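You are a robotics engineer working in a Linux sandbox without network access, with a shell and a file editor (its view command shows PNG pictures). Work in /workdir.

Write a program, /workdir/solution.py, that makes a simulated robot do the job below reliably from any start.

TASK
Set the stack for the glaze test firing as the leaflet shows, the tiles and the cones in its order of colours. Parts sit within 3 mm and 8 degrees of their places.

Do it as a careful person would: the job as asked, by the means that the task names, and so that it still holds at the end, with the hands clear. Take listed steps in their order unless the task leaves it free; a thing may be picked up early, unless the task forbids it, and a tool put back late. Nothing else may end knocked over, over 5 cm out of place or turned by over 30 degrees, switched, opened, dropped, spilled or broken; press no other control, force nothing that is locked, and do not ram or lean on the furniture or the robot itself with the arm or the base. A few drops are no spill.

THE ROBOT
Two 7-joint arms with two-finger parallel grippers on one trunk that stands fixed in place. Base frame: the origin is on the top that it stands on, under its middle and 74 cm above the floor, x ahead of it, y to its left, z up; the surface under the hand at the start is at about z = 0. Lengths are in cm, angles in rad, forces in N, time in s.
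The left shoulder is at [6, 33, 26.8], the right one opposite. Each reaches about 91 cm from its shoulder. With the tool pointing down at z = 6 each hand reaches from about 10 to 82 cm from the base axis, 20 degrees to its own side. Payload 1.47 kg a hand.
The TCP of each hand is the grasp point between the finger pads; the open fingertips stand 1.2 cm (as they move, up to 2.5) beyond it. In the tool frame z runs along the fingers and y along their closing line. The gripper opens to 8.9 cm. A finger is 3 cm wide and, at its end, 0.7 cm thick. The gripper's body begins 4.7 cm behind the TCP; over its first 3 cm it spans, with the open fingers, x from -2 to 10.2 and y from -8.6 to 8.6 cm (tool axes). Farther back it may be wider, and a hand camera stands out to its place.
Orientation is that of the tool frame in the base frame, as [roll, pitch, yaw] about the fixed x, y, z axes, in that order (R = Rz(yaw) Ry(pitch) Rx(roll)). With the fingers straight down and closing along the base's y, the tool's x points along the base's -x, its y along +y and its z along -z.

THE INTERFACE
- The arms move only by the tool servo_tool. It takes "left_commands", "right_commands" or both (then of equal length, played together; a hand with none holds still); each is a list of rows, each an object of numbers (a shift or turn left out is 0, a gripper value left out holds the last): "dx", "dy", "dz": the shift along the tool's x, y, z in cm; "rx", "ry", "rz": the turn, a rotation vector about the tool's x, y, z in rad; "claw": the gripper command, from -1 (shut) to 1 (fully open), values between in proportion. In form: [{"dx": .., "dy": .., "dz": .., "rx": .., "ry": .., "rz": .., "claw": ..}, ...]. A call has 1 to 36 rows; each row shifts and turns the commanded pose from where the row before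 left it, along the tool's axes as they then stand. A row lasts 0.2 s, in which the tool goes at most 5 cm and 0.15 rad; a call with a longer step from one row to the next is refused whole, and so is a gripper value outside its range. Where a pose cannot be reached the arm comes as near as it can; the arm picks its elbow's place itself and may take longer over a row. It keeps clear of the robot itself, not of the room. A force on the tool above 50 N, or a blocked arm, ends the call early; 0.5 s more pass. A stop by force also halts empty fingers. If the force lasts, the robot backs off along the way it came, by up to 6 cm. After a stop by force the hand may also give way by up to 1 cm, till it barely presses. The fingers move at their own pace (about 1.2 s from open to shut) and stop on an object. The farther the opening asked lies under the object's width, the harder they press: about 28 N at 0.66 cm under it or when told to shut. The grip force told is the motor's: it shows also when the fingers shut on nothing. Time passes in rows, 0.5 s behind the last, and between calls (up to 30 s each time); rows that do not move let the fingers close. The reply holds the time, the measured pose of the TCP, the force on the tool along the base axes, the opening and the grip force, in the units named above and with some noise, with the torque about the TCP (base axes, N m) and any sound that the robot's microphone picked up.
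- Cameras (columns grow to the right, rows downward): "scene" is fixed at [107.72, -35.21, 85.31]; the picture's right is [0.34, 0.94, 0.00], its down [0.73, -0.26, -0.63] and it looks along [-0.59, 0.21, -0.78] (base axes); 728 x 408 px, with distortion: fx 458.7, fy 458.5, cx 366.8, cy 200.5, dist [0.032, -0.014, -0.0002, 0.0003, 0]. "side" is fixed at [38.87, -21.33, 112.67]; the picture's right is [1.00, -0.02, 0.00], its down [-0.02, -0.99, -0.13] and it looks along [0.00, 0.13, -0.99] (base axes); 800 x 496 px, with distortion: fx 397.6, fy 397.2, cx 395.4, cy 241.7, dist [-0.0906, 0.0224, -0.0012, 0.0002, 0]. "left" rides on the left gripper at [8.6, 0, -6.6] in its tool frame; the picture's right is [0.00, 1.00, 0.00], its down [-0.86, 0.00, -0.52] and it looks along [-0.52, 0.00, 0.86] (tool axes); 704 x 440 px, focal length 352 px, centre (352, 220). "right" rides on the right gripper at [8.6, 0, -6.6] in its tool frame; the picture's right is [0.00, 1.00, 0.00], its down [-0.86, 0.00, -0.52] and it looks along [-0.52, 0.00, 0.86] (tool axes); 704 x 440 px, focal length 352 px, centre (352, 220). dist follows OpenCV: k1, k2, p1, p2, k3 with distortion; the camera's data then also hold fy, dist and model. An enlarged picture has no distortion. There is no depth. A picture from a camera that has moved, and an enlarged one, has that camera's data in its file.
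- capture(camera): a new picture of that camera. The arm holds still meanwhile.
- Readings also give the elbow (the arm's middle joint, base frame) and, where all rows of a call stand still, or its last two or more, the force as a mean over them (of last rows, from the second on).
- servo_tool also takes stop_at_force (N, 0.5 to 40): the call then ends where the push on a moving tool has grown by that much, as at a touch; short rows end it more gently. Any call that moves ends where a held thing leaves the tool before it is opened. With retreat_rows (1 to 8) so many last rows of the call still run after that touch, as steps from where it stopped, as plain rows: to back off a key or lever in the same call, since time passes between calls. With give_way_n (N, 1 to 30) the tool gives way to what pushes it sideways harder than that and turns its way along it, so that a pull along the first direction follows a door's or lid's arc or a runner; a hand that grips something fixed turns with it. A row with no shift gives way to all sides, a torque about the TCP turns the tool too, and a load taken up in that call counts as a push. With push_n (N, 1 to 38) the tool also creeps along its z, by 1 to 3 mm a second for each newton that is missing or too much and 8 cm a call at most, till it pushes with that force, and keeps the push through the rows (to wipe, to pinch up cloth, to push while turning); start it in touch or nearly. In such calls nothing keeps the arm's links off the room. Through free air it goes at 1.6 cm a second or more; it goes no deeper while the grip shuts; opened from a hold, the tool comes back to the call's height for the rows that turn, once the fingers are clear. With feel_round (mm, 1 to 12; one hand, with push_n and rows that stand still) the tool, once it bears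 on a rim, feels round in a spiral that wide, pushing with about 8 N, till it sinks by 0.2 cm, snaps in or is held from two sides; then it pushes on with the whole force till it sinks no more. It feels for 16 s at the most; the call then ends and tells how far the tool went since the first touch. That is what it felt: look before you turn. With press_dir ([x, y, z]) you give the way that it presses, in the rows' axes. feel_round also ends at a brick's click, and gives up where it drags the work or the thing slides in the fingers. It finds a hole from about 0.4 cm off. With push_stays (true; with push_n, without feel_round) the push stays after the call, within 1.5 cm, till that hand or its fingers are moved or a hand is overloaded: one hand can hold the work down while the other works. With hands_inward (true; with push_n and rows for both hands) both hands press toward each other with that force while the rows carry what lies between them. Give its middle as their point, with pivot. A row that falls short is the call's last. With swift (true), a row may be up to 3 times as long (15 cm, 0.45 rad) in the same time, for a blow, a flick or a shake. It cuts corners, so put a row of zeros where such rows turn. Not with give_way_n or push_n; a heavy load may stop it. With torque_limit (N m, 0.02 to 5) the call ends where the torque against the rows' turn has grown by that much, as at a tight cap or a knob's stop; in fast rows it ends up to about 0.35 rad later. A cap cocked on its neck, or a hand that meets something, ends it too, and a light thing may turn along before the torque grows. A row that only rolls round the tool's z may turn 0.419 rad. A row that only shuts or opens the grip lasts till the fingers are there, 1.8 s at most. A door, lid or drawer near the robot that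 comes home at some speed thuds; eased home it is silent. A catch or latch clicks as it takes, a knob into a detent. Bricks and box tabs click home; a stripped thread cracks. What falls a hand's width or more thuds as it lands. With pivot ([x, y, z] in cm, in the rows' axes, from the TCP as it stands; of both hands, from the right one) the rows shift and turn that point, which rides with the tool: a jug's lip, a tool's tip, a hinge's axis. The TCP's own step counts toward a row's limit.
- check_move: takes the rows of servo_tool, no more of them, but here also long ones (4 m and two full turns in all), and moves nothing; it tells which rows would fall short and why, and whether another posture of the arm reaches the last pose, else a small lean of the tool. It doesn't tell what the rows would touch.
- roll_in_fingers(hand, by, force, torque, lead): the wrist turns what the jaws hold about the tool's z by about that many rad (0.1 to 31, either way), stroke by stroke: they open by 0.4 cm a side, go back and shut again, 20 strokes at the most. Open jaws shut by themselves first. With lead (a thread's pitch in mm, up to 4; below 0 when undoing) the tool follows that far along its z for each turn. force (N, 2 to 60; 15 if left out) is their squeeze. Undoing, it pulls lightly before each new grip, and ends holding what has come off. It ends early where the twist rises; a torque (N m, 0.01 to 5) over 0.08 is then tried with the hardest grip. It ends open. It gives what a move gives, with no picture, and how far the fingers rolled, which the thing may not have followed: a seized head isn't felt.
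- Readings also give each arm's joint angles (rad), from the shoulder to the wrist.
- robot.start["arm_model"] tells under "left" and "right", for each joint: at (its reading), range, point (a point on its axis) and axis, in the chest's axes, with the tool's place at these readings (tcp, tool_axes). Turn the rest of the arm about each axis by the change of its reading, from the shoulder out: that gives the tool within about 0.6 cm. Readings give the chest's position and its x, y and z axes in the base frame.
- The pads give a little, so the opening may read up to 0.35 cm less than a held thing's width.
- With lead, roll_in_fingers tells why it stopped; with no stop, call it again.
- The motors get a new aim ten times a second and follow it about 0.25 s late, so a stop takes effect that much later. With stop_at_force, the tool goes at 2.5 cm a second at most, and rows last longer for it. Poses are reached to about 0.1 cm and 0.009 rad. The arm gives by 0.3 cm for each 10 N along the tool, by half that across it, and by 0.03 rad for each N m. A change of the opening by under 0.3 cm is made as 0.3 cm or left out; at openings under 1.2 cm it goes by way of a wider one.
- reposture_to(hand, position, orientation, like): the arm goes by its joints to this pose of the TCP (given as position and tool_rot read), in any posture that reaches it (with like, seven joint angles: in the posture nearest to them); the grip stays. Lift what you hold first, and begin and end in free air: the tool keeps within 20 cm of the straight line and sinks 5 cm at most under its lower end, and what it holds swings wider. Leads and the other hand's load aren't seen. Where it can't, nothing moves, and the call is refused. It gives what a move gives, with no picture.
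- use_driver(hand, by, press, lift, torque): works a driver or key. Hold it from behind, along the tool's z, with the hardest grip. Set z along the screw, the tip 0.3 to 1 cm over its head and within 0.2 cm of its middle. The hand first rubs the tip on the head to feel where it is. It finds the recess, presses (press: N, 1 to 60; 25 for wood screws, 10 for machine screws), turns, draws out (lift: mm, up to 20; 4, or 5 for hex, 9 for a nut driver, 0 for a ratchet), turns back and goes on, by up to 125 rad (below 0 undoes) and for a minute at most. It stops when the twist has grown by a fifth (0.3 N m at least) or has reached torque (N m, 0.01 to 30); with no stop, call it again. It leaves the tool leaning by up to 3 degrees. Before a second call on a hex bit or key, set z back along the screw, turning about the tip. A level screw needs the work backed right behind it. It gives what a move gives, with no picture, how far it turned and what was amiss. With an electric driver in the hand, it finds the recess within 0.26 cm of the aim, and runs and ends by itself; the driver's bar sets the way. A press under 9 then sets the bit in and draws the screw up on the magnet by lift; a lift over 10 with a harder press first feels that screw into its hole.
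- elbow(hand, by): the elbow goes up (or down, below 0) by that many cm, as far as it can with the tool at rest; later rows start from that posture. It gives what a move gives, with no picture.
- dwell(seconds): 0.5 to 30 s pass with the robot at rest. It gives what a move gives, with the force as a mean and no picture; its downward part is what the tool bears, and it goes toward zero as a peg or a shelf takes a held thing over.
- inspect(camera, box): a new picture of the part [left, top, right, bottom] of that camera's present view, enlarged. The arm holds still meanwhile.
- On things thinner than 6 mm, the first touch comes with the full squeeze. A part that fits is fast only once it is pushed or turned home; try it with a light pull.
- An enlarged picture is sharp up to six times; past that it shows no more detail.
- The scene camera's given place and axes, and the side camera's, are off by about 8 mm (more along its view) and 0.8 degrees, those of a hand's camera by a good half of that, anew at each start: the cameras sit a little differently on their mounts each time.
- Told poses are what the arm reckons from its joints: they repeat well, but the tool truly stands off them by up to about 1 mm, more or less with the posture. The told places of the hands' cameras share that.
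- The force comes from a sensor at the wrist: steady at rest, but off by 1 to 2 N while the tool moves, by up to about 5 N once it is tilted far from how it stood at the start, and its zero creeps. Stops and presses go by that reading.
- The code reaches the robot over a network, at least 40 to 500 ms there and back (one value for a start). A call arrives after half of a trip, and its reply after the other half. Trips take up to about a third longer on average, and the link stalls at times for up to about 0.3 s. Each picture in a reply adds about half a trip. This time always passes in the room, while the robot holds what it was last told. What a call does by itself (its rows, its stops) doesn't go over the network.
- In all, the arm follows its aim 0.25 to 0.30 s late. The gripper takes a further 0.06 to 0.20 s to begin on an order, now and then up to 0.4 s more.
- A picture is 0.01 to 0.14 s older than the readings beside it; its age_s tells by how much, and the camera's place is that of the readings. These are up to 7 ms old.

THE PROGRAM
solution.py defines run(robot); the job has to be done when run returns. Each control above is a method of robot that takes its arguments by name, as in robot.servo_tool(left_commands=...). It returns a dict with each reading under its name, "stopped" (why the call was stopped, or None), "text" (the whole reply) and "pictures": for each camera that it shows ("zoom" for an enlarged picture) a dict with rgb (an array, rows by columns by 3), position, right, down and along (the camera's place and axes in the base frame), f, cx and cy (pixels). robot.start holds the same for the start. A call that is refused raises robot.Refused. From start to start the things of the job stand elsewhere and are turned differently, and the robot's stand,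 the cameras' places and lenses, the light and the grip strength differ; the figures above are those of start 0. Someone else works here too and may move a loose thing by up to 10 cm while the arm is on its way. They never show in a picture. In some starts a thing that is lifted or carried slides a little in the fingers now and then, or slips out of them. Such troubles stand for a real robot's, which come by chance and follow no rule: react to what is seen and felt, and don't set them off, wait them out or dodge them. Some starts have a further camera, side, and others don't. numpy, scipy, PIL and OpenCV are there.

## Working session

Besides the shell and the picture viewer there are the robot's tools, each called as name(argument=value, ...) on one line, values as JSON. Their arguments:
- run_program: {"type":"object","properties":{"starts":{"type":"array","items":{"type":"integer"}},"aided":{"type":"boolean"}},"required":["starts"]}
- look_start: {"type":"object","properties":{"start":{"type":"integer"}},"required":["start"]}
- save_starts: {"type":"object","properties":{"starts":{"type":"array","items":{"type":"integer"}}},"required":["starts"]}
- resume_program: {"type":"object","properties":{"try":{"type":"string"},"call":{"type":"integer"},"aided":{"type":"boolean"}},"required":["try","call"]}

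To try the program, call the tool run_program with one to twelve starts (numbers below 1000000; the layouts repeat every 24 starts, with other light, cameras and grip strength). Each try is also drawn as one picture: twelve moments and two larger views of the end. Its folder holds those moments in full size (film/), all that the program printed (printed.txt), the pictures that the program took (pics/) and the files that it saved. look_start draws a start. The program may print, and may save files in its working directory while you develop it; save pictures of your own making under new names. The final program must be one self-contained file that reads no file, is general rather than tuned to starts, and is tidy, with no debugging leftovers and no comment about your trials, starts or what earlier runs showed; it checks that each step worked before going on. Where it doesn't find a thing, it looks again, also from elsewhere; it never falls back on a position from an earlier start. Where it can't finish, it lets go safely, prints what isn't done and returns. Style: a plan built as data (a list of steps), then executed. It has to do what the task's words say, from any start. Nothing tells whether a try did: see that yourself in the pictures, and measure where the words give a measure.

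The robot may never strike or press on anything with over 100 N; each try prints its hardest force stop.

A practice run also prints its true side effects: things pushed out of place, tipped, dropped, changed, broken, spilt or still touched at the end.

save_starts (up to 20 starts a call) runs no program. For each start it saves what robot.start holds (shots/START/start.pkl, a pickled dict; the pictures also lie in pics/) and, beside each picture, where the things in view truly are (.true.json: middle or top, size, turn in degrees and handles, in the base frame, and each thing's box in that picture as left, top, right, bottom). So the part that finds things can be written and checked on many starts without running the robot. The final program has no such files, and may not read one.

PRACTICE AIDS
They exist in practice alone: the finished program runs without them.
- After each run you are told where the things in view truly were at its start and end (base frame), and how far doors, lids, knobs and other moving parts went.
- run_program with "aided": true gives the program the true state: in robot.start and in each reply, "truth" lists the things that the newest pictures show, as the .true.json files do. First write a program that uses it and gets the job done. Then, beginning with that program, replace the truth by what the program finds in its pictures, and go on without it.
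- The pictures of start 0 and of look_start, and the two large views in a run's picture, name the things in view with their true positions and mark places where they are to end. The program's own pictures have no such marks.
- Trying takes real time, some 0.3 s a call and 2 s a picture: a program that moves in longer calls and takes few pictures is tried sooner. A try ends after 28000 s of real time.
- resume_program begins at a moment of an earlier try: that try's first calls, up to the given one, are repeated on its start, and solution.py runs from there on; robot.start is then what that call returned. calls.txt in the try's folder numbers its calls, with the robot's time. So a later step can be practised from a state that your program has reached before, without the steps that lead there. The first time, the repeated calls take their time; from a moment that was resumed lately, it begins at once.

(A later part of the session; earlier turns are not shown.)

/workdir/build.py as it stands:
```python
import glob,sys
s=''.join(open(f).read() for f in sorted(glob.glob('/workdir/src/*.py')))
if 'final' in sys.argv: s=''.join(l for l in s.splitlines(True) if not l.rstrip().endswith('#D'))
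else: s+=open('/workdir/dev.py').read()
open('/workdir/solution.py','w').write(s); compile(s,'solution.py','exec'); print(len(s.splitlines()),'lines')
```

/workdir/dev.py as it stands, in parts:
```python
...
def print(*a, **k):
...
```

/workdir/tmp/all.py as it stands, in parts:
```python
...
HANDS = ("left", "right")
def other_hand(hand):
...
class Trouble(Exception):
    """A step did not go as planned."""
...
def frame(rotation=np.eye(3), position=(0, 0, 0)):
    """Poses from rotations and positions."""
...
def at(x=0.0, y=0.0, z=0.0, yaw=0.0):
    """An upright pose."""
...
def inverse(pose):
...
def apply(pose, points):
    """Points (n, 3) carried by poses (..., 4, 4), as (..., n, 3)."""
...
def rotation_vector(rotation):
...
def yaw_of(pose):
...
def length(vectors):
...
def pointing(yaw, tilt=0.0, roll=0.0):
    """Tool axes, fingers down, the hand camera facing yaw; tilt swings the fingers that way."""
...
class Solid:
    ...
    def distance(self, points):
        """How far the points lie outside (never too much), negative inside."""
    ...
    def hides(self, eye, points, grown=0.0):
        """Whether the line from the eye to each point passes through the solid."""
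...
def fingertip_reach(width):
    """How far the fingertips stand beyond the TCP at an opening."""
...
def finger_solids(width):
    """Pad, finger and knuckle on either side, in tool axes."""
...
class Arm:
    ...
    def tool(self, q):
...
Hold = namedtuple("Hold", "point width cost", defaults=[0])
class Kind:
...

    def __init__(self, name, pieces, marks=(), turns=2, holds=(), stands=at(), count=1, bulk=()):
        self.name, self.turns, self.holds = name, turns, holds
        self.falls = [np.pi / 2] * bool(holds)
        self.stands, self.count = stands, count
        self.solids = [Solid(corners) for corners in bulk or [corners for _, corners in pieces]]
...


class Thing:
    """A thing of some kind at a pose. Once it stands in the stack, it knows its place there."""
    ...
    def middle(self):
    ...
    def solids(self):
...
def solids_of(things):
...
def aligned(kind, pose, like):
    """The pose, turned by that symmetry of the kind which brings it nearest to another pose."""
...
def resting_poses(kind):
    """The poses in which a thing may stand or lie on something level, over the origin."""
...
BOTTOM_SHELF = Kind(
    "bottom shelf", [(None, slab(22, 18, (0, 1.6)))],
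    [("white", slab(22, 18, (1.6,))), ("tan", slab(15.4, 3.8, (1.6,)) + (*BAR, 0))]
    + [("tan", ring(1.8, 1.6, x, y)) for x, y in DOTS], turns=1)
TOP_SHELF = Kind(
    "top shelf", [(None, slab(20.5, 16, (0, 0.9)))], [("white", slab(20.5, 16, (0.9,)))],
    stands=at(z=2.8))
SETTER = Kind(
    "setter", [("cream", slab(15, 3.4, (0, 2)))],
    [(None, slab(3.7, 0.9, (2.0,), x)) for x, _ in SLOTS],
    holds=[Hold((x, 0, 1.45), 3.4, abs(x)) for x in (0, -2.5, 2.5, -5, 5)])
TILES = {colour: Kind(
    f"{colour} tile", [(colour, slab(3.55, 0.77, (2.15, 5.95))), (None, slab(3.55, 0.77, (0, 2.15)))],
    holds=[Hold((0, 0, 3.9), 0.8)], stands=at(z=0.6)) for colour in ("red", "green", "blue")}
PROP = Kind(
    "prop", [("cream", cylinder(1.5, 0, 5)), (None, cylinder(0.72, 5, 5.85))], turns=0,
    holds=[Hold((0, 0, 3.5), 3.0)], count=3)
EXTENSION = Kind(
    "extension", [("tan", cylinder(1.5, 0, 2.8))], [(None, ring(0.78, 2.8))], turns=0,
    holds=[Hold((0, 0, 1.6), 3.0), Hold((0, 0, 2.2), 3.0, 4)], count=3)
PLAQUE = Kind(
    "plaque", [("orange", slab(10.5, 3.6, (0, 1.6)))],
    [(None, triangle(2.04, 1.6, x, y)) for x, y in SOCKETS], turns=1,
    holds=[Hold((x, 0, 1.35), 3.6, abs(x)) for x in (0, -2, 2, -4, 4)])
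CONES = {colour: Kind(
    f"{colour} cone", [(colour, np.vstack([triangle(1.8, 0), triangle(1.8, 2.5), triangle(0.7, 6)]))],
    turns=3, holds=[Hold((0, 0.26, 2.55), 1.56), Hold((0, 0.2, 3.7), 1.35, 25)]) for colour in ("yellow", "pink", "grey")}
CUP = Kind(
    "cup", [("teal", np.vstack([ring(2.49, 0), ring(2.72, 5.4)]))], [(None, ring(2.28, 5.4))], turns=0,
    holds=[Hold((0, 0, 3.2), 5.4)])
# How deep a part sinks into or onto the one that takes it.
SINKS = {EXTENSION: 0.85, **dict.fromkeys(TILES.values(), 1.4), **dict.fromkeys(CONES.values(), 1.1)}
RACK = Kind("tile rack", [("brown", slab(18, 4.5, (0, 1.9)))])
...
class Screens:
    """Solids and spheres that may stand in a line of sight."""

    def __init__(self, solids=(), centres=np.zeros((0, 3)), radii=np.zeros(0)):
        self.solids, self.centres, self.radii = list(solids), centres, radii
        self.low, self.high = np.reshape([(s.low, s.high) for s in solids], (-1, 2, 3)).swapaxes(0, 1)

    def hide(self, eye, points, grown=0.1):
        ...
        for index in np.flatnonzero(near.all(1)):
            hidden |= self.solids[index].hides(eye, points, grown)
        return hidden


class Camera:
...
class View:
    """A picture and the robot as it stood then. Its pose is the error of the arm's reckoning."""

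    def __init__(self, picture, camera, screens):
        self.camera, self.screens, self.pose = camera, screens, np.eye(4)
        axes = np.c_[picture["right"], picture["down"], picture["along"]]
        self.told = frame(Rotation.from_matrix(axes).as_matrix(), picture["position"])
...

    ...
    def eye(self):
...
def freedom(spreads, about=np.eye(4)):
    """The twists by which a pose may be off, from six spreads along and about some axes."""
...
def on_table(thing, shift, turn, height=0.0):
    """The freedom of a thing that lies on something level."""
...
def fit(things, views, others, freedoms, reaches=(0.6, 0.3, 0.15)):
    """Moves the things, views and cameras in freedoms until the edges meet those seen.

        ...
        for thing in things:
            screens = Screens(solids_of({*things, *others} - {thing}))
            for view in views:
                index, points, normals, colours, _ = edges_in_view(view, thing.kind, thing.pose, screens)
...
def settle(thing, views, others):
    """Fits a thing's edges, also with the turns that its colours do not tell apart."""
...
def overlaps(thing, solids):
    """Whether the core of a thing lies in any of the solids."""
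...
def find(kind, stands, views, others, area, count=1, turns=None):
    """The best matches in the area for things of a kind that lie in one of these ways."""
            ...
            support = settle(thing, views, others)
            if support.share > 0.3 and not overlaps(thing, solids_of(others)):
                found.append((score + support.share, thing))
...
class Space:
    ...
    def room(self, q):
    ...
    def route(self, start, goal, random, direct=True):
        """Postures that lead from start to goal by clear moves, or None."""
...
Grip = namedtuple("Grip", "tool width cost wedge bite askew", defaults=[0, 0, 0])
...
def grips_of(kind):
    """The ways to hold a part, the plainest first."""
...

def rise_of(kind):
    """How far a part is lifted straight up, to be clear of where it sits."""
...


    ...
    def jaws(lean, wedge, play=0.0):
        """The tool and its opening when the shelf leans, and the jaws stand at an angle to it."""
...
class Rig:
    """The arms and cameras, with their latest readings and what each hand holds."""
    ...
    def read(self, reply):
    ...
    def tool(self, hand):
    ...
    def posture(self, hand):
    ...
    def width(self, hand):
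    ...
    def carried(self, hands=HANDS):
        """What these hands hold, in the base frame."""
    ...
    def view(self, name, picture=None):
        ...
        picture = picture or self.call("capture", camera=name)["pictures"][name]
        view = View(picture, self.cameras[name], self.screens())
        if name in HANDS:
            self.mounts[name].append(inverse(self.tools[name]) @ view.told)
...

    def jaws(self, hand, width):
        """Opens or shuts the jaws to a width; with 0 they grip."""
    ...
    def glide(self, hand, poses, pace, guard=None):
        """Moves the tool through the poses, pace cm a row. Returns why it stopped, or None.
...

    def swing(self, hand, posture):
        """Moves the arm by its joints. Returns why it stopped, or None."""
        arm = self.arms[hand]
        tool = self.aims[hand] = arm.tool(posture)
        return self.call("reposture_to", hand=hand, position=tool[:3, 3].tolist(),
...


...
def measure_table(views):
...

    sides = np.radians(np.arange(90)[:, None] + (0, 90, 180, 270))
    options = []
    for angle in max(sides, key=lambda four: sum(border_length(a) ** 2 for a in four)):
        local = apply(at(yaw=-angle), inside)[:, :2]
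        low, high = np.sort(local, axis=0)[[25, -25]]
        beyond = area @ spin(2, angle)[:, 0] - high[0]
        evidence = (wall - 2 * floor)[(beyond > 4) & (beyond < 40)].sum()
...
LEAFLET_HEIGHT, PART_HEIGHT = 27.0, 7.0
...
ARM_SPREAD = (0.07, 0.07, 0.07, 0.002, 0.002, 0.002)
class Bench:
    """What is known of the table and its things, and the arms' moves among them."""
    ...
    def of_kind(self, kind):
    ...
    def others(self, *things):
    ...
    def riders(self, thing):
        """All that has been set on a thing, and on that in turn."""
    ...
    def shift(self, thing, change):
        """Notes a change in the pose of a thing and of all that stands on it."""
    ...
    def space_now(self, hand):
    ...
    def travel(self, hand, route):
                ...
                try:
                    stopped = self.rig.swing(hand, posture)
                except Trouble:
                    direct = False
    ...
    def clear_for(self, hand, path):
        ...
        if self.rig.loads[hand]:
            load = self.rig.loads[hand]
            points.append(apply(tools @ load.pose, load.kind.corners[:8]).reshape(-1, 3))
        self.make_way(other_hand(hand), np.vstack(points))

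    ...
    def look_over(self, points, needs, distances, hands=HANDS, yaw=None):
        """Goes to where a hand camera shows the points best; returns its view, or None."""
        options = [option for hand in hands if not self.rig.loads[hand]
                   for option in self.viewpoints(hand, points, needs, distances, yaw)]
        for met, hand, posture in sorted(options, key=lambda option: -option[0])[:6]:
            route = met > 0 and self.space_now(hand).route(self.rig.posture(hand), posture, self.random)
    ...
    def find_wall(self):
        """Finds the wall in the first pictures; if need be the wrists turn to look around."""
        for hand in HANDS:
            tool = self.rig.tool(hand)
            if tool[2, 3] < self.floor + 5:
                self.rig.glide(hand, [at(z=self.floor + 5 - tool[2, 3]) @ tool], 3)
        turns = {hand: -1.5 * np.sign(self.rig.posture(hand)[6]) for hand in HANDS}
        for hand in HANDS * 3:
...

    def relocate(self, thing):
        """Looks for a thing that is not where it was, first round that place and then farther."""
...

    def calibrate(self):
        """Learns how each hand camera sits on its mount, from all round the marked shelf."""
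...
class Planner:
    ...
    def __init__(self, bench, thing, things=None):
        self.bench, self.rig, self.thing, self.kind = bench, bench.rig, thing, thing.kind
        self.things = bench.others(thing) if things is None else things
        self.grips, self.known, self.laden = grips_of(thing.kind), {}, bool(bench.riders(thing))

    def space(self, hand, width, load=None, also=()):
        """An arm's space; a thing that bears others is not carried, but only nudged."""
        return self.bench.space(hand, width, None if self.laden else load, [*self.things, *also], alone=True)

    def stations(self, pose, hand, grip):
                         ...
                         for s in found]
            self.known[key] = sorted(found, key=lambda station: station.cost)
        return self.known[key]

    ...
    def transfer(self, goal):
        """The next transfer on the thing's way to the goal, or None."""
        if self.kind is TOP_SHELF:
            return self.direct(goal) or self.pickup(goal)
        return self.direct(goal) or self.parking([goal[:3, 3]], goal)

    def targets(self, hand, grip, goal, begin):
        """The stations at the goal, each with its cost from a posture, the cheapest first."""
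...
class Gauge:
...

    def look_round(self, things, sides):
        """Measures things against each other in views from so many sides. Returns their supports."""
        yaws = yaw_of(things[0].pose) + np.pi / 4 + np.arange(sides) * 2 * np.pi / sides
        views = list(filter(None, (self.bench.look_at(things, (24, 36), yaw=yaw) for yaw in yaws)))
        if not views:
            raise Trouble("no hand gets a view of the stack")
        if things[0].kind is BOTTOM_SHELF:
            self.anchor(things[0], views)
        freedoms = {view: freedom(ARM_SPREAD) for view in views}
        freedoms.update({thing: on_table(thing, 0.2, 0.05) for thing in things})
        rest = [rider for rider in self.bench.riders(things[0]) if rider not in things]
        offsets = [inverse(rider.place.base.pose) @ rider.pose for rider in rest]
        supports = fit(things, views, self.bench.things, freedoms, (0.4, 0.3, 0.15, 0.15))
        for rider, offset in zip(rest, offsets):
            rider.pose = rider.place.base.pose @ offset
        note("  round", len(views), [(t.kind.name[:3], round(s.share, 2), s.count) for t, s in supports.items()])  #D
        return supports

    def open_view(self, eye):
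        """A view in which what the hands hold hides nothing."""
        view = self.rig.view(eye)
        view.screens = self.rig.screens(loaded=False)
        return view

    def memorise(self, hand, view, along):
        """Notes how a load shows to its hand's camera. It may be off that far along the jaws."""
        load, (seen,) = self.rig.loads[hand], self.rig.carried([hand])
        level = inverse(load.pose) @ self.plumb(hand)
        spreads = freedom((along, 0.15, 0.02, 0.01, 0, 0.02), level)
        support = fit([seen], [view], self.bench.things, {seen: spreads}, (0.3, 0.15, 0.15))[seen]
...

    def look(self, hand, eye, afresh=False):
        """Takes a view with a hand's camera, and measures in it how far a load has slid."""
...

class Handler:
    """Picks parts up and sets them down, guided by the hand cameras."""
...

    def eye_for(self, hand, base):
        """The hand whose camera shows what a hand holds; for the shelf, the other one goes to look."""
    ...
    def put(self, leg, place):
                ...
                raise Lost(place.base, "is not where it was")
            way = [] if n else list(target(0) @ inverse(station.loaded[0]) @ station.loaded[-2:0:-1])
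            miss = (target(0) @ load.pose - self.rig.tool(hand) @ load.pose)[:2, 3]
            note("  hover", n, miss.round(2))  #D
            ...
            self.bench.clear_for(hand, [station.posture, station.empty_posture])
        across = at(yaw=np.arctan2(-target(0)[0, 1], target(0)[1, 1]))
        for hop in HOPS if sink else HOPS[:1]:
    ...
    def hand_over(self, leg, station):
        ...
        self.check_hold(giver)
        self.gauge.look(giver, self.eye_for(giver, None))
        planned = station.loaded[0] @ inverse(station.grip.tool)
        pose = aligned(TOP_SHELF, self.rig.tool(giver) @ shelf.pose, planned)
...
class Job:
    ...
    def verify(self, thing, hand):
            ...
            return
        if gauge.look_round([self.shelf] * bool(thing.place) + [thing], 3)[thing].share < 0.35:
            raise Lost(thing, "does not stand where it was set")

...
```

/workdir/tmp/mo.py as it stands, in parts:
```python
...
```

```bash
cd /workdir && . tmp/lg.sh; ts(){ awk '/STEP top shelf/{p=1} p{print} /DONE top shelf/{exit}' runs/$1/log.txt | sed 's/ t[0-9]* c[0-9]*\]/]/; s/  */ /g' | grep -v "make way\|refit bottom" | cut -c1-${2:-110} | head -${3:-14}; }; declare -f ts >> tmp/lg.sh; ts 018_start16; echo; ts 018_start12 110 9; echo; ts 018_start23 110 10; grep -h "round 3 .*top\|round 4 .*top" runs/018_start1[3457]/log.txt | sed "s/.*'top'//" | cut -c3-6 | tr '\n' ' '
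```

```text
[343] STEP top shelf left 21 direct
[348] track top shelf 0.79 0.91 192 [0.02 0.08] ERR[ 0.03 0.02 -0.05] -0.1
[350] track top shelf 0.75 0.9 184 [-0.01 0.01] ERR[ 0.01 0.03 -0.05] -0.1
[352] gripped 3.55 22.5 [-0.01 -0.01 0.02] [-0.3, 0.0, 4.2]
[354] put left 11 2 
[359] in hand [0.75, 0.75, 0.64] [ 0.13 -0.02 0.19] [-0.005 0.009 0.012] ERR[ 0.38 -0.2 0.07] -0.3
[359] hover 0 [-0.22 0.02]
[361] in hand [0.77, 0.77, 0.2] [ 0.03 -0.01 0.41] [0.003 0.002 0.003] ERR[ 0.76 -0.27 0.09] -0.3
[361] hover 1 [-0.41 0.09]
[363] in hand [0.76, 0.76, 0.21] [0. 0. 0.35] [0.003 0.002 0.001] ERR[ 1.15 -0.26 0.1 ] -0.9
[363] hover 2 [-0.39 -0.02]
[365] in hand [0.74, 0.74, 0.21] [-0.02 -0. 0.4 ] [ 0.003 -0.001 0.001] ERR[ 1.45 -0.24 0.16] -1.0
[365] hover 3 [-0.4 -0.04]
[367] down (0, 0) 0.2 True [1.6, -0.3, -2.0]

[270] STEP top shelf right 12 direct
[274] track top shelf 0.58 0.84 195 [-0.07 0.11] ERR[-0.09 0.21 -0.05] 0.1
[277] track top shelf 0.53 0.78 195 [-0.02 -0.01] ERR[-0.11 0.2 -0.05] 0.1
[279] gripped 3.35 23.1 [ 0.03 -0.07 0.02] [-2.1, -2.8, 4.7]
[280] put right 13 1 
[281] REFUSED reposture_to it found no way there; nothing moved
[282] REFUSED reposture_to it found no way there; nothing moved
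[283] REFUSED reposture_to it found no way there; nothing moved
[284] REFUSED reposture_to it found no way there; nothing moved

[308] STEP top shelf right 13 direct
[312] track top shelf 0.69 0.85 179 [0.02 0.11] ERR[ 0.09 0.05 -0.05] 0.0
[314] track top shelf 0.58 0.75 173 [-0.05 0.07] ERR[ 0.04 0.12 -0.05] -0.1
[317] gripped 3.03 27.1 [ 0. 0.02 -0.03] [-2.1, 0.0, 6.1]
[319] handover [ 39.584 -19.231 18.974]
[321] PRINT top shelf: the free hand gets no view of the shelf.
[321] handover [51.135 7.426 30.629]
[324] PRINT top shelf: the free hand gets no view of the shelf.
[324] handover [ 58.09 -13.203 26.869]
[326] PRINT top shelf: the free hand gets no view of the shelf.
0.87 0.81 0.78 0.84 0.88 0.92 0.85 0.92 0.88 0.85 0.9, 0.9, 
```

```bash
cd /workdir && cat tmp/t38.py | head -20; python tmp/t38.py 018_start16 359 365 >/dev/null 2>&1; python -c "
import cv2; im=cv2.imread('tmp/a.png'); print(im.shape); cv2.imwrite('tmp/a.png',cv2.resize(im,None,fx=1200/im.shape[1],fy=1200/im.shape[1],interpolation=cv2.INTER_AREA))"
```

```text
from lib import *
run=sys.argv[1]; calls=list(map(int,sys.argv[2:]))
b=load_bench(run,max(calls)); _,vs=load_run(run,max(calls)); ims=[]
for (n,cam,_),v in zip(vs,b.views):
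    if n in calls: ims+=[v.rgb[...,::-1],classes(v)]
mont(ims,2,(528,330))
(660, 1056, 3)
```

View /workdir/tmp/a.png

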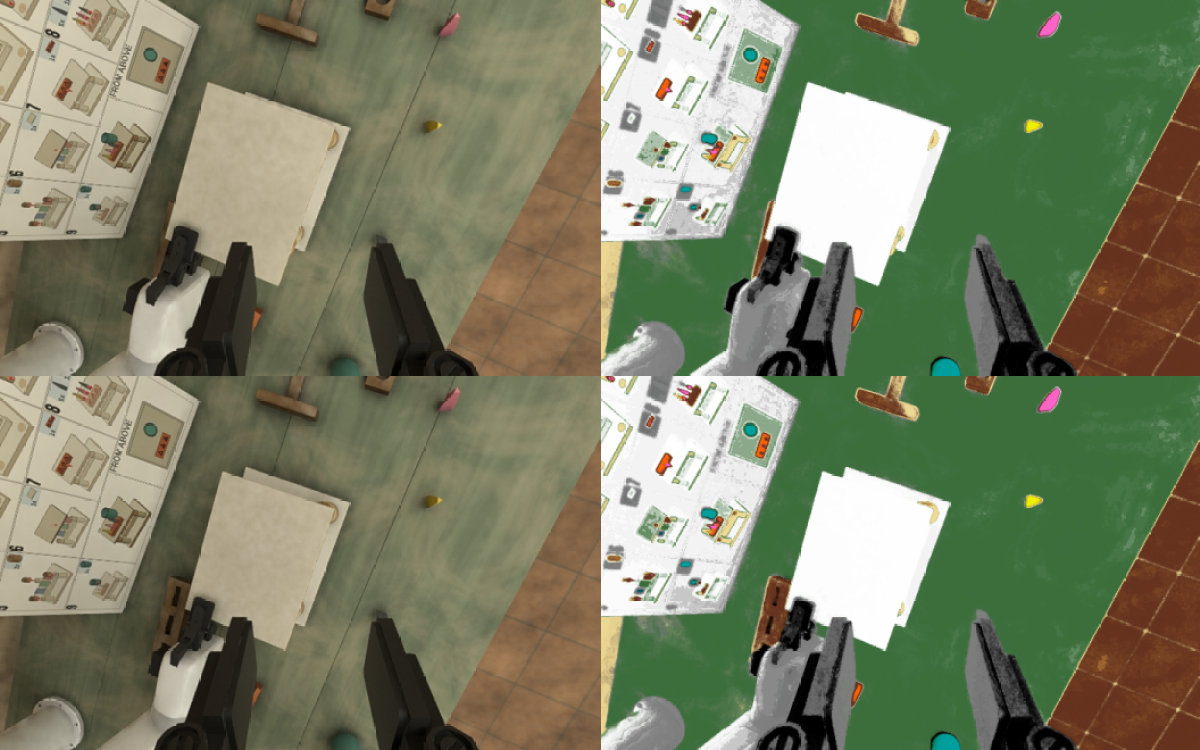

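```bash
cd /workdir
cat >> tmp/lib.py <<'E'
def state(run,call,dump):
    """bench at a call, things from a dump; carried top shelf from truth"""
    b=load_bench(run,call); S=pickle.load(open(f'/workdir/runs/{run}/{dump}.pkl','rb')); b.things=[Thing(KINDS[n],p) for n,p in S['things']]
    R=[r for n,_,_,r in record(run) if n<=call and not isinstance(r,str)]
    b.rig.read(R[-1]); T=[r['truth'] for r in R if r.get('truth')]
    b.T=T[-1] if T else None
    return b
def hold(b,hand,kind=TOP_SHELF):
    th=b.of_kind(kind)[0]; b.things.remove(th); t=[t for t in b.T if NAMES.get(t['name']) is kind][0]
    th.pose=inverse(b.rig.tool(hand))@at(*t['centre'][:2],t['centre'][2]-kind.height/2,np.radians(t['yaw'])); b.rig.loads[hand]=th
E
cat > tmp/t44.py <<'E'
from lib import *
n0=0
for n,name,k,r in record('018_start12'):
    if 279<=n<=283 and name=='reposture_to': print(n,np.round(k['like'],2),np.round(k['position'],1),r if isinstance(r,str) else 'ok')
    if n in(280,283) and not isinstance(r,str): print('now',r['right_joint angles'],r['right_position'],'left',r['left_position'],r['left_elbow'])
for run,call,hand in (('018_start23',321,'right'),('018_start13',263,None),('018_start21',276,None)):
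    b=state(run,call,'after_check of the lower level'); hand=[h for h in HANDS if b.rig.width(h)<1.1][0]; eye=other_hand(hand)
    th=b.of_kind(TOP_SHELF)[0]; b.things.remove(th); th.pose=inverse(b.rig.tool(hand))@at(*(b.rig.tool(hand)@at(z=8))[:3,3]); b.rig.loads[hand]=th
    P=np.vstack([apply(t.pose,t.kind.corners)+(0,0,.3) for t in b.rig.carried([hand])])
    for _ in range(3):
        o=list(b.viewpoints(eye,P,np.ones(len(P)),(24,38),None)); sp=b.space_now(eye)
        print(run,hand,b.rig.tool(hand)[:3,3].round(),len(o),[round(x[0],1) for x in sorted(o,key=lambda x:-x[0])[:4]],[bool(sp.route(b.rig.posture(eye),x[2],b.random)) for x in sorted(o,key=lambda x:-x[0])[:3]],b.rig.posture(eye).round(1),sp.room(b.rig.posture(eye)[None]).round(1))
E
cd tmp; python t44.py 2>&1 | cut -c1-190 | head -24
```

```text
now [-1.627, 0.321, 0.661, 2.581, 0.742, 1.655, -1.225] [30.02, -34.12, 16.17] left [45.08, 12.51, 27.19] [8.11, 32.79, 56.49]
281 [ 0.08 -0.68 -0.5   2.33  0.26  1.84  0.99] [26.  34.7 33.6] ok
281 [-1.26  0.23  1.17  2.87  1.45  1.38 -1.37] [29.7 -9.8 15.8] it found no way there; nothing moved
282 [-1.47  0.17  1.14  2.73  1.12  1.57 -1.2 ] [ 31.2 -16.5  18.9] ok
282 [-1.26  0.23  1.17  2.87  1.45  1.38 -1.37] [29.7 -9.8 15.8] it found no way there; nothing moved
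283 [-1.54 -0.13  1.22  2.65  1.43  1.79 -1.07] [ 38.8 -17.5  24.1] ok
now [-1.534, -0.122, 1.206, 2.653, 1.426, 1.782, -1.063] [38.82, -17.52, 23.99] left [25.96, 34.73, 33.58] [-8.51, 36.19, 52.59]
283 [-1.26  0.23  1.17  2.87  1.45  1.38 -1.37] [29.7 -9.8 15.8] it found no way there; nothing moved
018_start23 right [ 35. -29.  19.] 2 [2.5, 2.4] [False, False] [ 0.8 -0.9  0.8  2.   0.2  2.1 -0.9] [2.6]
018_start23 right [ 35. -29.  19.] 1 [2.5] [False] [ 0.8 -0.9  0.8  2.   0.2  2.1 -0.9] [2.6]
018_start23 right [ 35. -29.  19.] 2 [1.7, 1.6] [False, False] [ 0.8 -0.9  0.8  2.   0.2  2.1 -0.9] [2.6]
018_start13 right [ 52. -27.  36.] 1 [3.1] [True] [ 0.7 -1.  -0.4  2.4 -0.6  1.4 -2.3] [2.6]
018_start13 right [ 52. -27.  36.] 2 [2.4, 2.3] [True, False] [ 0.7 -1.  -0.4  2.4 -0.6  1.4 -2.3] [2.6]
018_start13 right [ 52. -27.  36.] 1 [2.5] [True] [ 0.7 -1.  -0.4  2.4 -0.6  1.4 -2.3] [2.6]
018_start21 right [ 55. -31.  38.] 0 [] [] [-0.7  0.5  0.9  1.3  0.   1.5  1.6] [2.6]
018_start21 right [ 55. -31.  38.] 0 [] [] [-0.7  0.5  0.9  1.3  0.   1.5  1.6] [2.6]
018_start21 right [ 55. -31.  38.] 0 [] [] [-0.7  0.5  0.9  1.3  0.   1.5  1.6] [2.6]
```

```bash
cd /workdir && cat > tmp/ed.py <<'E'
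def sub(f,a,b,n=1):
    f='/workdir/src/'+[x for x in __import__('os').listdir('/workdir/src') if x.startswith(f)][0]
    s=open(f).read(); assert s.count(a)==n,(f,a[:60],s.count(a)); open(f,'w').write(s.replace(a,b))
def between(f,a,b,new):
    """replace from a up to (not including) b"""
    f='/workdir/src/'+[x for x in __import__('os').listdir('/workdir/src') if x.startswith(f)][0]
    s=open(f).read(); assert s.count(a)==1,(a,s.count(a)); i=s.index(a); j=s.index(b,i+1) if b else len(s); open(f,'w').write(s[:i]+new+s[j:])
E
cd tmp && python - <<'E'
from ed import *
# backdrop
sub('40','''    """Solids and spheres that may stand in a line of sight."""

    def __init__(self, solids=(), centres=np.zeros((0, 3)), radii=np.zeros(0)):
        self.solids, self.centres, self.radii = list(solids), centres, radii
''','''    """Solids and spheres that may stand in a line of sight, and backdrops that make an edge unclear."""

    def __init__(self, solids=(), centres=np.zeros((0, 3)), radii=np.zeros(0), backdrops=()):
        self.solids, self.centres, self.radii, self.backdrops = list(solids), centres, radii, backdrops
''')
sub('40','''            hidden |= self.solids[index].hides(eye, points, grown)
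''','''            hidden |= self.solids[index].hides(eye, points, grown)
        for solid in self.backdrops:
            hidden |= solid.hides(eye, eye + 4 * rays, 1.2)
''')
sub('45','''            screens = Screens(solids_of({*things, *others} - {thing}))
''','''            rest = [other for other in dict.fromkeys([*things, *others]) if other is not thing]
            alike = [other for other in rest if (thing.kind, other.kind) == (TOP_SHELF, BOTTOM_SHELF)]
            screens = Screens(solids_of(rest), backdrops=solids_of(alike))
''')
# gauge
between('80','    def look_round(self','    def open_view','''    def look_round(self, things, sides):
        """Measures things against each other in views from so many sides. Returns their supports."""
        yaws = yaw_of(things[0].pose) + np.pi / 4 + np.arange(sides) * 2 * np.pi / sides
        views = list(filter(None, (self.bench.look_at(things, (24, 36), yaw=yaw) for yaw in yaws)))
        for view in views:
            view.screens = view.bare
        if things[0].kind is BOTTOM_SHELF:
            self.anchor(things[0], views)
        rest = {rider: inverse(rider.place.base.pose) @ rider.pose
                for rider in self.bench.riders(things[0]) if rider not in things}
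        freedoms = {view: freedom(ARM_SPREAD) for view in views}
        for thing in things:
            if thing.kind is TOP_SHELF and not self.bench.riders(thing):
                settle(thing, views, self.bench.things)
            sagging = freedom((0.2, 0.2, 0.15, 0.015, 0.015, 0.05))
            freedoms[thing] = on_table(thing, 0.2, 0.05) if thing in self.bench.things else sagging
        supports = fit(things, views, self.bench.things, freedoms, (0.4, 0.3, 0.15, 0.15))
        for rider, offset in rest.items():
            rider.pose = rider.place.base.pose @ offset
        note("  round", len(views), [(t.kind.name[:3], round(s.share, 2), s.count) for t, s in supports.items()], off(things[0]), off(things[-1]))  #D
        return supports

    def watch(self, hand, base):
        """Measures the shelf that a hand holds against a base, with the other hand's camera."""
        (held,) = self.rig.carried([hand])
        if self.look_round([base, held], 3)[held].share > 0.6:
            self.rig.loads[hand].pose = inverse(self.rig.tool(hand)) @ held.pose

''')
between('80','    def open_view','    def memorise','''    def open_view(self, hand):
        """A view in which what the hands hold hides nothing."""
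        view = self.rig.view(hand)
        view.screens = view.bare
        return view

''')
between('80','    def look(self, hand','class Handler','''    def look(self, hand, afresh=False):
        """Takes a view with a hand's camera, and measures in it how far the load has slid."""
        view, load, (held,) = self.open_view(hand), self.rig.loads[hand], self.rig.carried([hand])
        tool, plumb = self.rig.tool(hand), self.plumb(hand)
        sliding = freedom((0.1, 0.05, 0.8, 0.01, 0.02, 0.02), inverse(load.pose) @ plumb)
        trials = [(0, 0 * sliding, (0.15,))] + [(drop, sliding, (0.8, 0.5, 0.3, 0.15, 0.15)) for drop in (0, 0.6, 1.2)]
        results = []
        for drop, spread, reaches in trials:
            seen = Thing(self.looks[hand], tool @ plumb @ at(z=drop) @ inverse(plumb) @ load.pose)
            share, count = fit([seen], [view], self.bench.things, {seen: spread}, reaches)[seen]
            results.append((share + (0.015 + 1.5 / (count + 5)) * (not spread.any()), seen.pose))
        share, held.pose = max(results, key=lambda result: result[0])
        d = inverse(tool) @ held.pose @ inverse(load.pose)  #D
        note("  in hand", [round(r[0], 2) for r in results], d[:3, 3].round(2), rotation_vector(d[:3, :3]).round(3), off(held))  #D
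        load.pose = inverse(tool) @ held.pose
        if afresh:
            self.memorise(hand, view, 0.08)
        view.screens = self.rig.screens()
        return view


''')
sub('60','''        view = View(picture, self.cameras[name], self.screens())
''','''        view = View(picture, self.cameras[name], self.screens(), self.screens(loaded=False))
''')
sub('40','''    """A picture and the robot as it stood then. Its pose is the error of the arm's reckoning."""

    def __init__(self, picture, camera, screens):
        self.camera, self.screens, self.pose = camera, screens, np.eye(4)
''','''    """A picture, and the robot as it stood then, with its loads and bare.

    Its pose is the error of the arm's reckoning.
    """

    def __init__(self, picture, camera, screens, bare):
        self.camera, self.screens, self.bare, self.pose = camera, screens, bare, np.eye(4)
''')
sub('80','''        load = self.rig.loads[hand]
        if self.rig.width(hand) < EMPTY_JAWS:
''','''        """Makes sure that a load is still there; after a stop, the jaws first get time to shut."""
        load = self.rig.loads[hand]
        if self.rig.readings.get("stopped"):
            self.rig.jaws(hand, 0)
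        if self.rig.width(hand) < EMPTY_JAWS:
''')
between('80','    def eye_for(self','        across = at(yaw','''    def hover(self, leg, place, target):
        """Brings a load to just above its place; target() is the tool's pose there, as last measured."""
        hand, station, views = leg.hand, leg.station, []
        shelf = self.rig.loads[hand].kind is TOP_SHELF
        for n in range(4):
            if not shelf:
                views.append(self.gauge.look(hand, afresh=not n))
                if place.base and doubtful(self.gauge.measure(place.base, views)):
                    raise Lost(place.base, "is not where it was")
            elif n == 1 and place.base:
                self.gauge.watch(hand, place.base)
                self.bench.clear_for(hand, [station.posture, station.empty_posture])
            miss = ((target() - self.rig.tool(hand)) @ self.rig.loads[hand].pose)[:2, 3]
            note("  hover", n, miss.round(2))  #D
            if n > shelf and length(miss) < 0.15:
                return
            way = [] if n else list(target() @ inverse(station.loaded[0]) @ station.loaded[-2:0:-1])
            stopped = self.rig.glide(hand, way + [at(z=HOVER) @ target()], 1.0, 2 * TOUCH)
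            self.check_hold(hand)
            if stopped:
                self.reach(hand, [at(z=HOVER) @ self.rig.tool(hand)])

    def put(self, leg, place):
        """Carries the load along a leg, sets it down at a place and lets go."""
        hand, load = leg.hand, self.rig.loads[leg.hand]
        planned, sink = leg.station.loaded[0] @ load.pose, SINKS.get(load.kind, 0) * bool(place.base)

        def target(height=sink):
            return at(z=height) @ aligned(load.kind, place.pose, planned) @ inverse(load.pose)

        self.bench.go(leg)
        self.check_hold(hand)
        self.hover(leg, place, target)
''')
sub('80','''            way = [] if n else list(target() @ inverse(station.loaded[0]) @ station.loaded[-2:0:-1])
''','''            way = [] if n else list(target(0) @ inverse(station.loaded[0]) @ station.loaded[-2:0:-1])
''')
sub('80','''        self.gauge.look(giver, self.eye_for(giver, None))
''','')
# job
sub('99','''        for hand in HANDS:
            self.handler.withdraw(hand)
        if isinstance(trouble, Lost):
            self.bench.relocate(trouble.thing)
''','''        lost = [trouble.thing] if isinstance(trouble, Lost) else []
        for hand in HANDS:
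            try:
                if self.rig.loads[hand]:
                    self.handler.check_hold(hand)
            except Lost as slip:
                print(f"{slip}.".capitalize())
                lost.append(slip.thing)
            self.handler.withdraw(hand)
        for thing in lost:
            self.bench.relocate(thing)
''')
sub('99','''        if gauge.look_round([self.shelf] * bool(thing.place) + [thing], 3)[thing].share < 0.35:
''','''        support = gauge.look_round([self.shelf] * bool(thing.place) + [thing], 3)[thing]
        if support.share < (0.6 if thing.kind is TOP_SHELF else 0.35):
''')
# planner
sub('75','''        self.things = bench.others(thing) if things is None else things
        self.grips, self.known, self.laden = grips_of(thing.kind), {}, bool(bench.riders(thing))

    def space(self, hand, width, load=None, also=()):
        """An arm's space; a thing that bears others is not carried, but only nudged."""
        return self.bench.space(hand, width, None if self.laden else load, [*self.things, *also], alone=True)
''','''        self.riders, self.known = bench.riders(thing), {}
        self.things = bench.others(thing, *self.riders) if things is None else things
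        self.fallen = thing in bench.things and thing.pose[2, 2] < 0.9
        self.grips = fallen_grips(thing) if self.fallen else grips_of(thing.kind)

    def space(self, hand, width, load=None, also=()):
        """An arm's space. What stands on the thing only counts where the thing itself does."""
        things = [*self.things, *also, *self.riders * bool(also)]
        return self.bench.space(hand, width, load, things, alone=True)
''')
sub('75','''            self.known[key] = sorted(found, key=lambda station: station.cost)
''','''            self.known[key] = sorted((s for s in found if s.cost < grip.cost + 80), key=lambda s: s.cost)
''')
sub('75','''        if self.kind is TOP_SHELF:
            return self.direct(goal) or self.pickup(goal)
''','''        if self.kind is TOP_SHELF:
            return self.direct(goal) or self.pickup(goal)
        if self.fallen:
            return self.parking([goal[:3, 3]])
''')
sub('55','''def rise_of(kind):''','''def fallen_grips(thing):
    """Grips across a part that lies on its side, with a lean toward its top end for standing it up."""
    kind, pose, grips = thing.kind, thing.pose, []
    if kind in (SETTER, PLAQUE, TOP_SHELF):
        return grips
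    width = np.ptp(kind.corners[:, 0]) if kind.turns == 2 else kind.holds[0].width
    tip, heading = fingertip_reach(width), np.arctan2(pose[1, 2], pose[0, 2])
    for lean, side in itertools.product(np.radians((45, 35, 25, 15)), (1, -1)):
        point = pose @ (0, 0, max(kind.holds[0].point[2], 0.45 + 3 * np.cos(lean)), 1)
        inset = np.clip((point[2] - 0.18) / (np.sin(lean) + np.cos(lean)), 0, 1.2)
        axes = pointing(heading + (side > 0) * np.pi, side * lean)
        tool = frame(axes, point[:3] - axes @ (side * (1.6 - inset), 0, tip - inset))
        grips.append(Grip(inverse(pose) @ tool, width, 0))
    return grips


def rise_of(kind):''')
# travel by rows where the robot refuses; more tries for a viewpoint
sub('70','''                    stopped = self.rig.swing(hand, posture)
''','''                    stopped = (self.rig.swing if attempt < 3 else self.rig.slew)(hand, posture)
''')
between('60','    def swing(self','        arm = self.arms[hand]\n        tool = self.aims','''    def slew(self, hand, posture):
        """Leads the tool along the way of a swing, for when the robot refuses that."""
        return self.glide(hand, self.arms[hand].tool(np.linspace(self.posture(hand), posture, 12)[1:]), 2.5)

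    def swing(self, hand, posture):
        """Moves the arm by its joints. Returns why it stopped, or None."""
''')
sub('70','''        options = [option for hand in hands if not self.rig.loads[hand]
                   for option in self.viewpoints(hand, points, needs, distances, yaw)]
''','''        options = []
        for wider in (0, 6, 12):
            options += [option for hand in hands if not self.rig.loads[hand] and len(options) < 8 for option in
                        self.viewpoints(hand, points, needs, (distances[0] - wider / 3, distances[1] + wider), yaw)]
''')
between('70','    def relocate(self','    def calibrate','''    def sought(self, thing, views, reach):
        """The thing as the views show it within reach of where it was, standing or lying; or None."""
        area = self.table.area(0.5, thing.middle, reach)
        bases = [base for base in self.things if base.kind in (BOTTOM_SHELF, TOP_SHELF, RACK)
                 and length((base.middle - thing.middle)[:2]) < reach + base.kind.radius]
        matches = find(thing.kind, [at(*-thing.middle[:2]) @ thing.pose] * bool(thing.place)
                       + resting_poses(thing.kind), views, self.things, area, 3)
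        for base in bases:
            stands = at(z=base.pose[2, 3] + base.kind.height) @ np.array(resting_poses(thing.kind))
            matches += [match for match in find(thing.kind, stands, views, self.things, area)
                        if base.solids[0].distance(np.array([(*match.middle[:2], base.middle[2])])) < 0]
        results = []
        for match in matches:
            leaning = Thing(thing.kind, match.pose)
            free = freedom((1, 1, 1, 0.3, 0.3, 0.3), frame(position=thing.kind.middle))
            share = fit([leaning], views, self.things, {leaning: free}, (0.8, 0.6, 0.4, 0.3, 0.15, 0.15))[leaning].share
            results += [(share - 0.12, leaning), (settle(match, views, self.things).share, match)]
        note("  sought", [(*t.middle.round(1), t.pose[2, 2].round(1), round(s, 2)) for s, t in results])  #D
        share, found = max(results, key=lambda result: result[0], default=(0, None))
        return found if share > 0.45 else None

    def relocate(self, thing):
        """Looks for a thing that is not where it was, first round that place and then farther."""
        moved = [thing, *self.riders(thing)]
        self.things, self.floor, views = self.others(*moved), PART_HEIGHT, []
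        try:
            for reach in (13, 13, 30, np.inf):
                self.cover(views, 3 + len(views) * (reach < 20), (26, 38), 4, self.table.area(2, thing.middle, reach))
                found = views and self.sought(thing, views, reach)
                if found:
                    break
            else:
                raise Trouble(f"the {thing.kind.name} is not found again")
        finally:
            self.things, self.floor = self.things + moved, 0.0
        pose = aligned(thing.kind, found.pose, thing.pose)
        note("relocated", thing.kind.name, (pose - thing.pose)[:3, 3].round(1), pose[2, 2].round(1), off(found))  #D
        if not np.allclose(pose[2], thing.pose[2], atol=0.3):
            thing.place = None
        self.shift(thing, pose @ inverse(thing.pose))

''')
sub('30','''        self.falls = [np.pi / 2] * bool(holds)
''','''        self.falls = falls
''')
sub('30','stands=at(), count=1, bulk=()):','stands=at(), falls=(), count=1, bulk=()):')
sub('30','''holds=[Hold((0, 0, 3.9), 0.8)], stands=at(z=0.6))''','''holds=[Hold((0, 0, 3.9), 0.8)], stands=at(z=0.6), falls=(0, np.pi / 2, 1.1, 2.0))''')
sub('30','''holds=[Hold((0, 0, 3.5), 3.0)], count=3)''','''holds=[Hold((0, 0, 3.5), 3.0)], falls=[np.pi / 2], count=3)''')
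sub('30','''Hold((0, 0, 2.2), 3.0, 4)], count=3)''','''Hold((0, 0, 2.2), 3.0, 4)], falls=[np.pi / 2], count=3)''')
sub('30','''Hold((0, 0.2, 3.7), 1.35, 25)])''','''Hold((0, 0.2, 3.7), 1.35, 25)], falls=[np.pi / 2])''')
sub('30','''holds=[Hold((0, 0, 3.2), 5.4)])''','''holds=[Hold((0, 0, 3.2), 5.4)], falls=[1.53])''')
sub('45','''            if support.share > 0.3 and not overlaps(thing, solids_of(others)):''','''            if support.share > 0.3 and not overlaps(thing, solids_of(others)):''')
E
cd /workdir; sed -i 's/View(\(.*\), *screens_of(st))/View(\1,screens_of(st),None)/' tmp/*.py; python build.py
cat > tmp/t45.py <<'E'
from lib import *
b=layout(3)
for kind in (PROP,EXTENSION,TILES['red'],CONES['pink'],CUP):
    th=b.of_kind(kind)[0]; old=th.pose; st=[p for p in resting_poses(kind) if abs(p[2,2])<.1][0]
    spot=Planner(b,th).parking_places([b.of_kind(BOTTOM_SHELF)[0].middle])[0][:3,3]; row=[]
    for yaw in np.arange(6)*1.05:
        th.pose=at(*spot,yaw)@st; t0=time.time(); p=Planner(b,th); tr=p.transfer(b.of_kind(BOTTOM_SHELF)[0].pose)
        if tr:
            T=tr.leg.station.empty[0]; low=min(apply(T,s.corners)[:,2].min() for s in finger_solids(round(tr.leg.station.grip.width,1)))
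            row.append('%.0f/%.0fdeg/%.2f/%.0fs'%(tr.leg.station.cost,np.degrees(np.arccos(-T[2,2])),low,time.time()-t0))
        else: row.append('--')
    print(kind.name,*row); th.pose=old
E
cd tmp; python t45.py
```

```text
2579 lines
prop 6/45deg/0.18/4s 6/45deg/0.18/4s 5/35deg/0.18/6s 7/25deg/0.18/5s 8/25deg/0.18/6s 7/45deg/0.18/6s
extension 5/25deg/0.18/3s 5/25deg/0.18/4s 5/25deg/0.18/3s 7/25deg/0.18/3s 9/25deg/0.18/4s 6/25deg/0.18/5s
red tile 5/45deg/0.18/1s 7/45deg/0.18/1s 5/35deg/0.18/1s 6/35deg/0.18/1s 7/25deg/0.18/2s 6/45deg/0.18/1s
pink cone 5/35deg/0.18/1s 5/25deg/0.18/1s 5/25deg/0.18/1s 6/35deg/0.18/1s 7/25deg/0.18/1s 6/25deg/0.18/1s
cup 1/45deg/0.93/2s 2/45deg/0.93/3s 1/35deg/0.96/3s 2/45deg/0.93/4s 4/25deg/1.03/4s 2/45deg/0.93/3s
```

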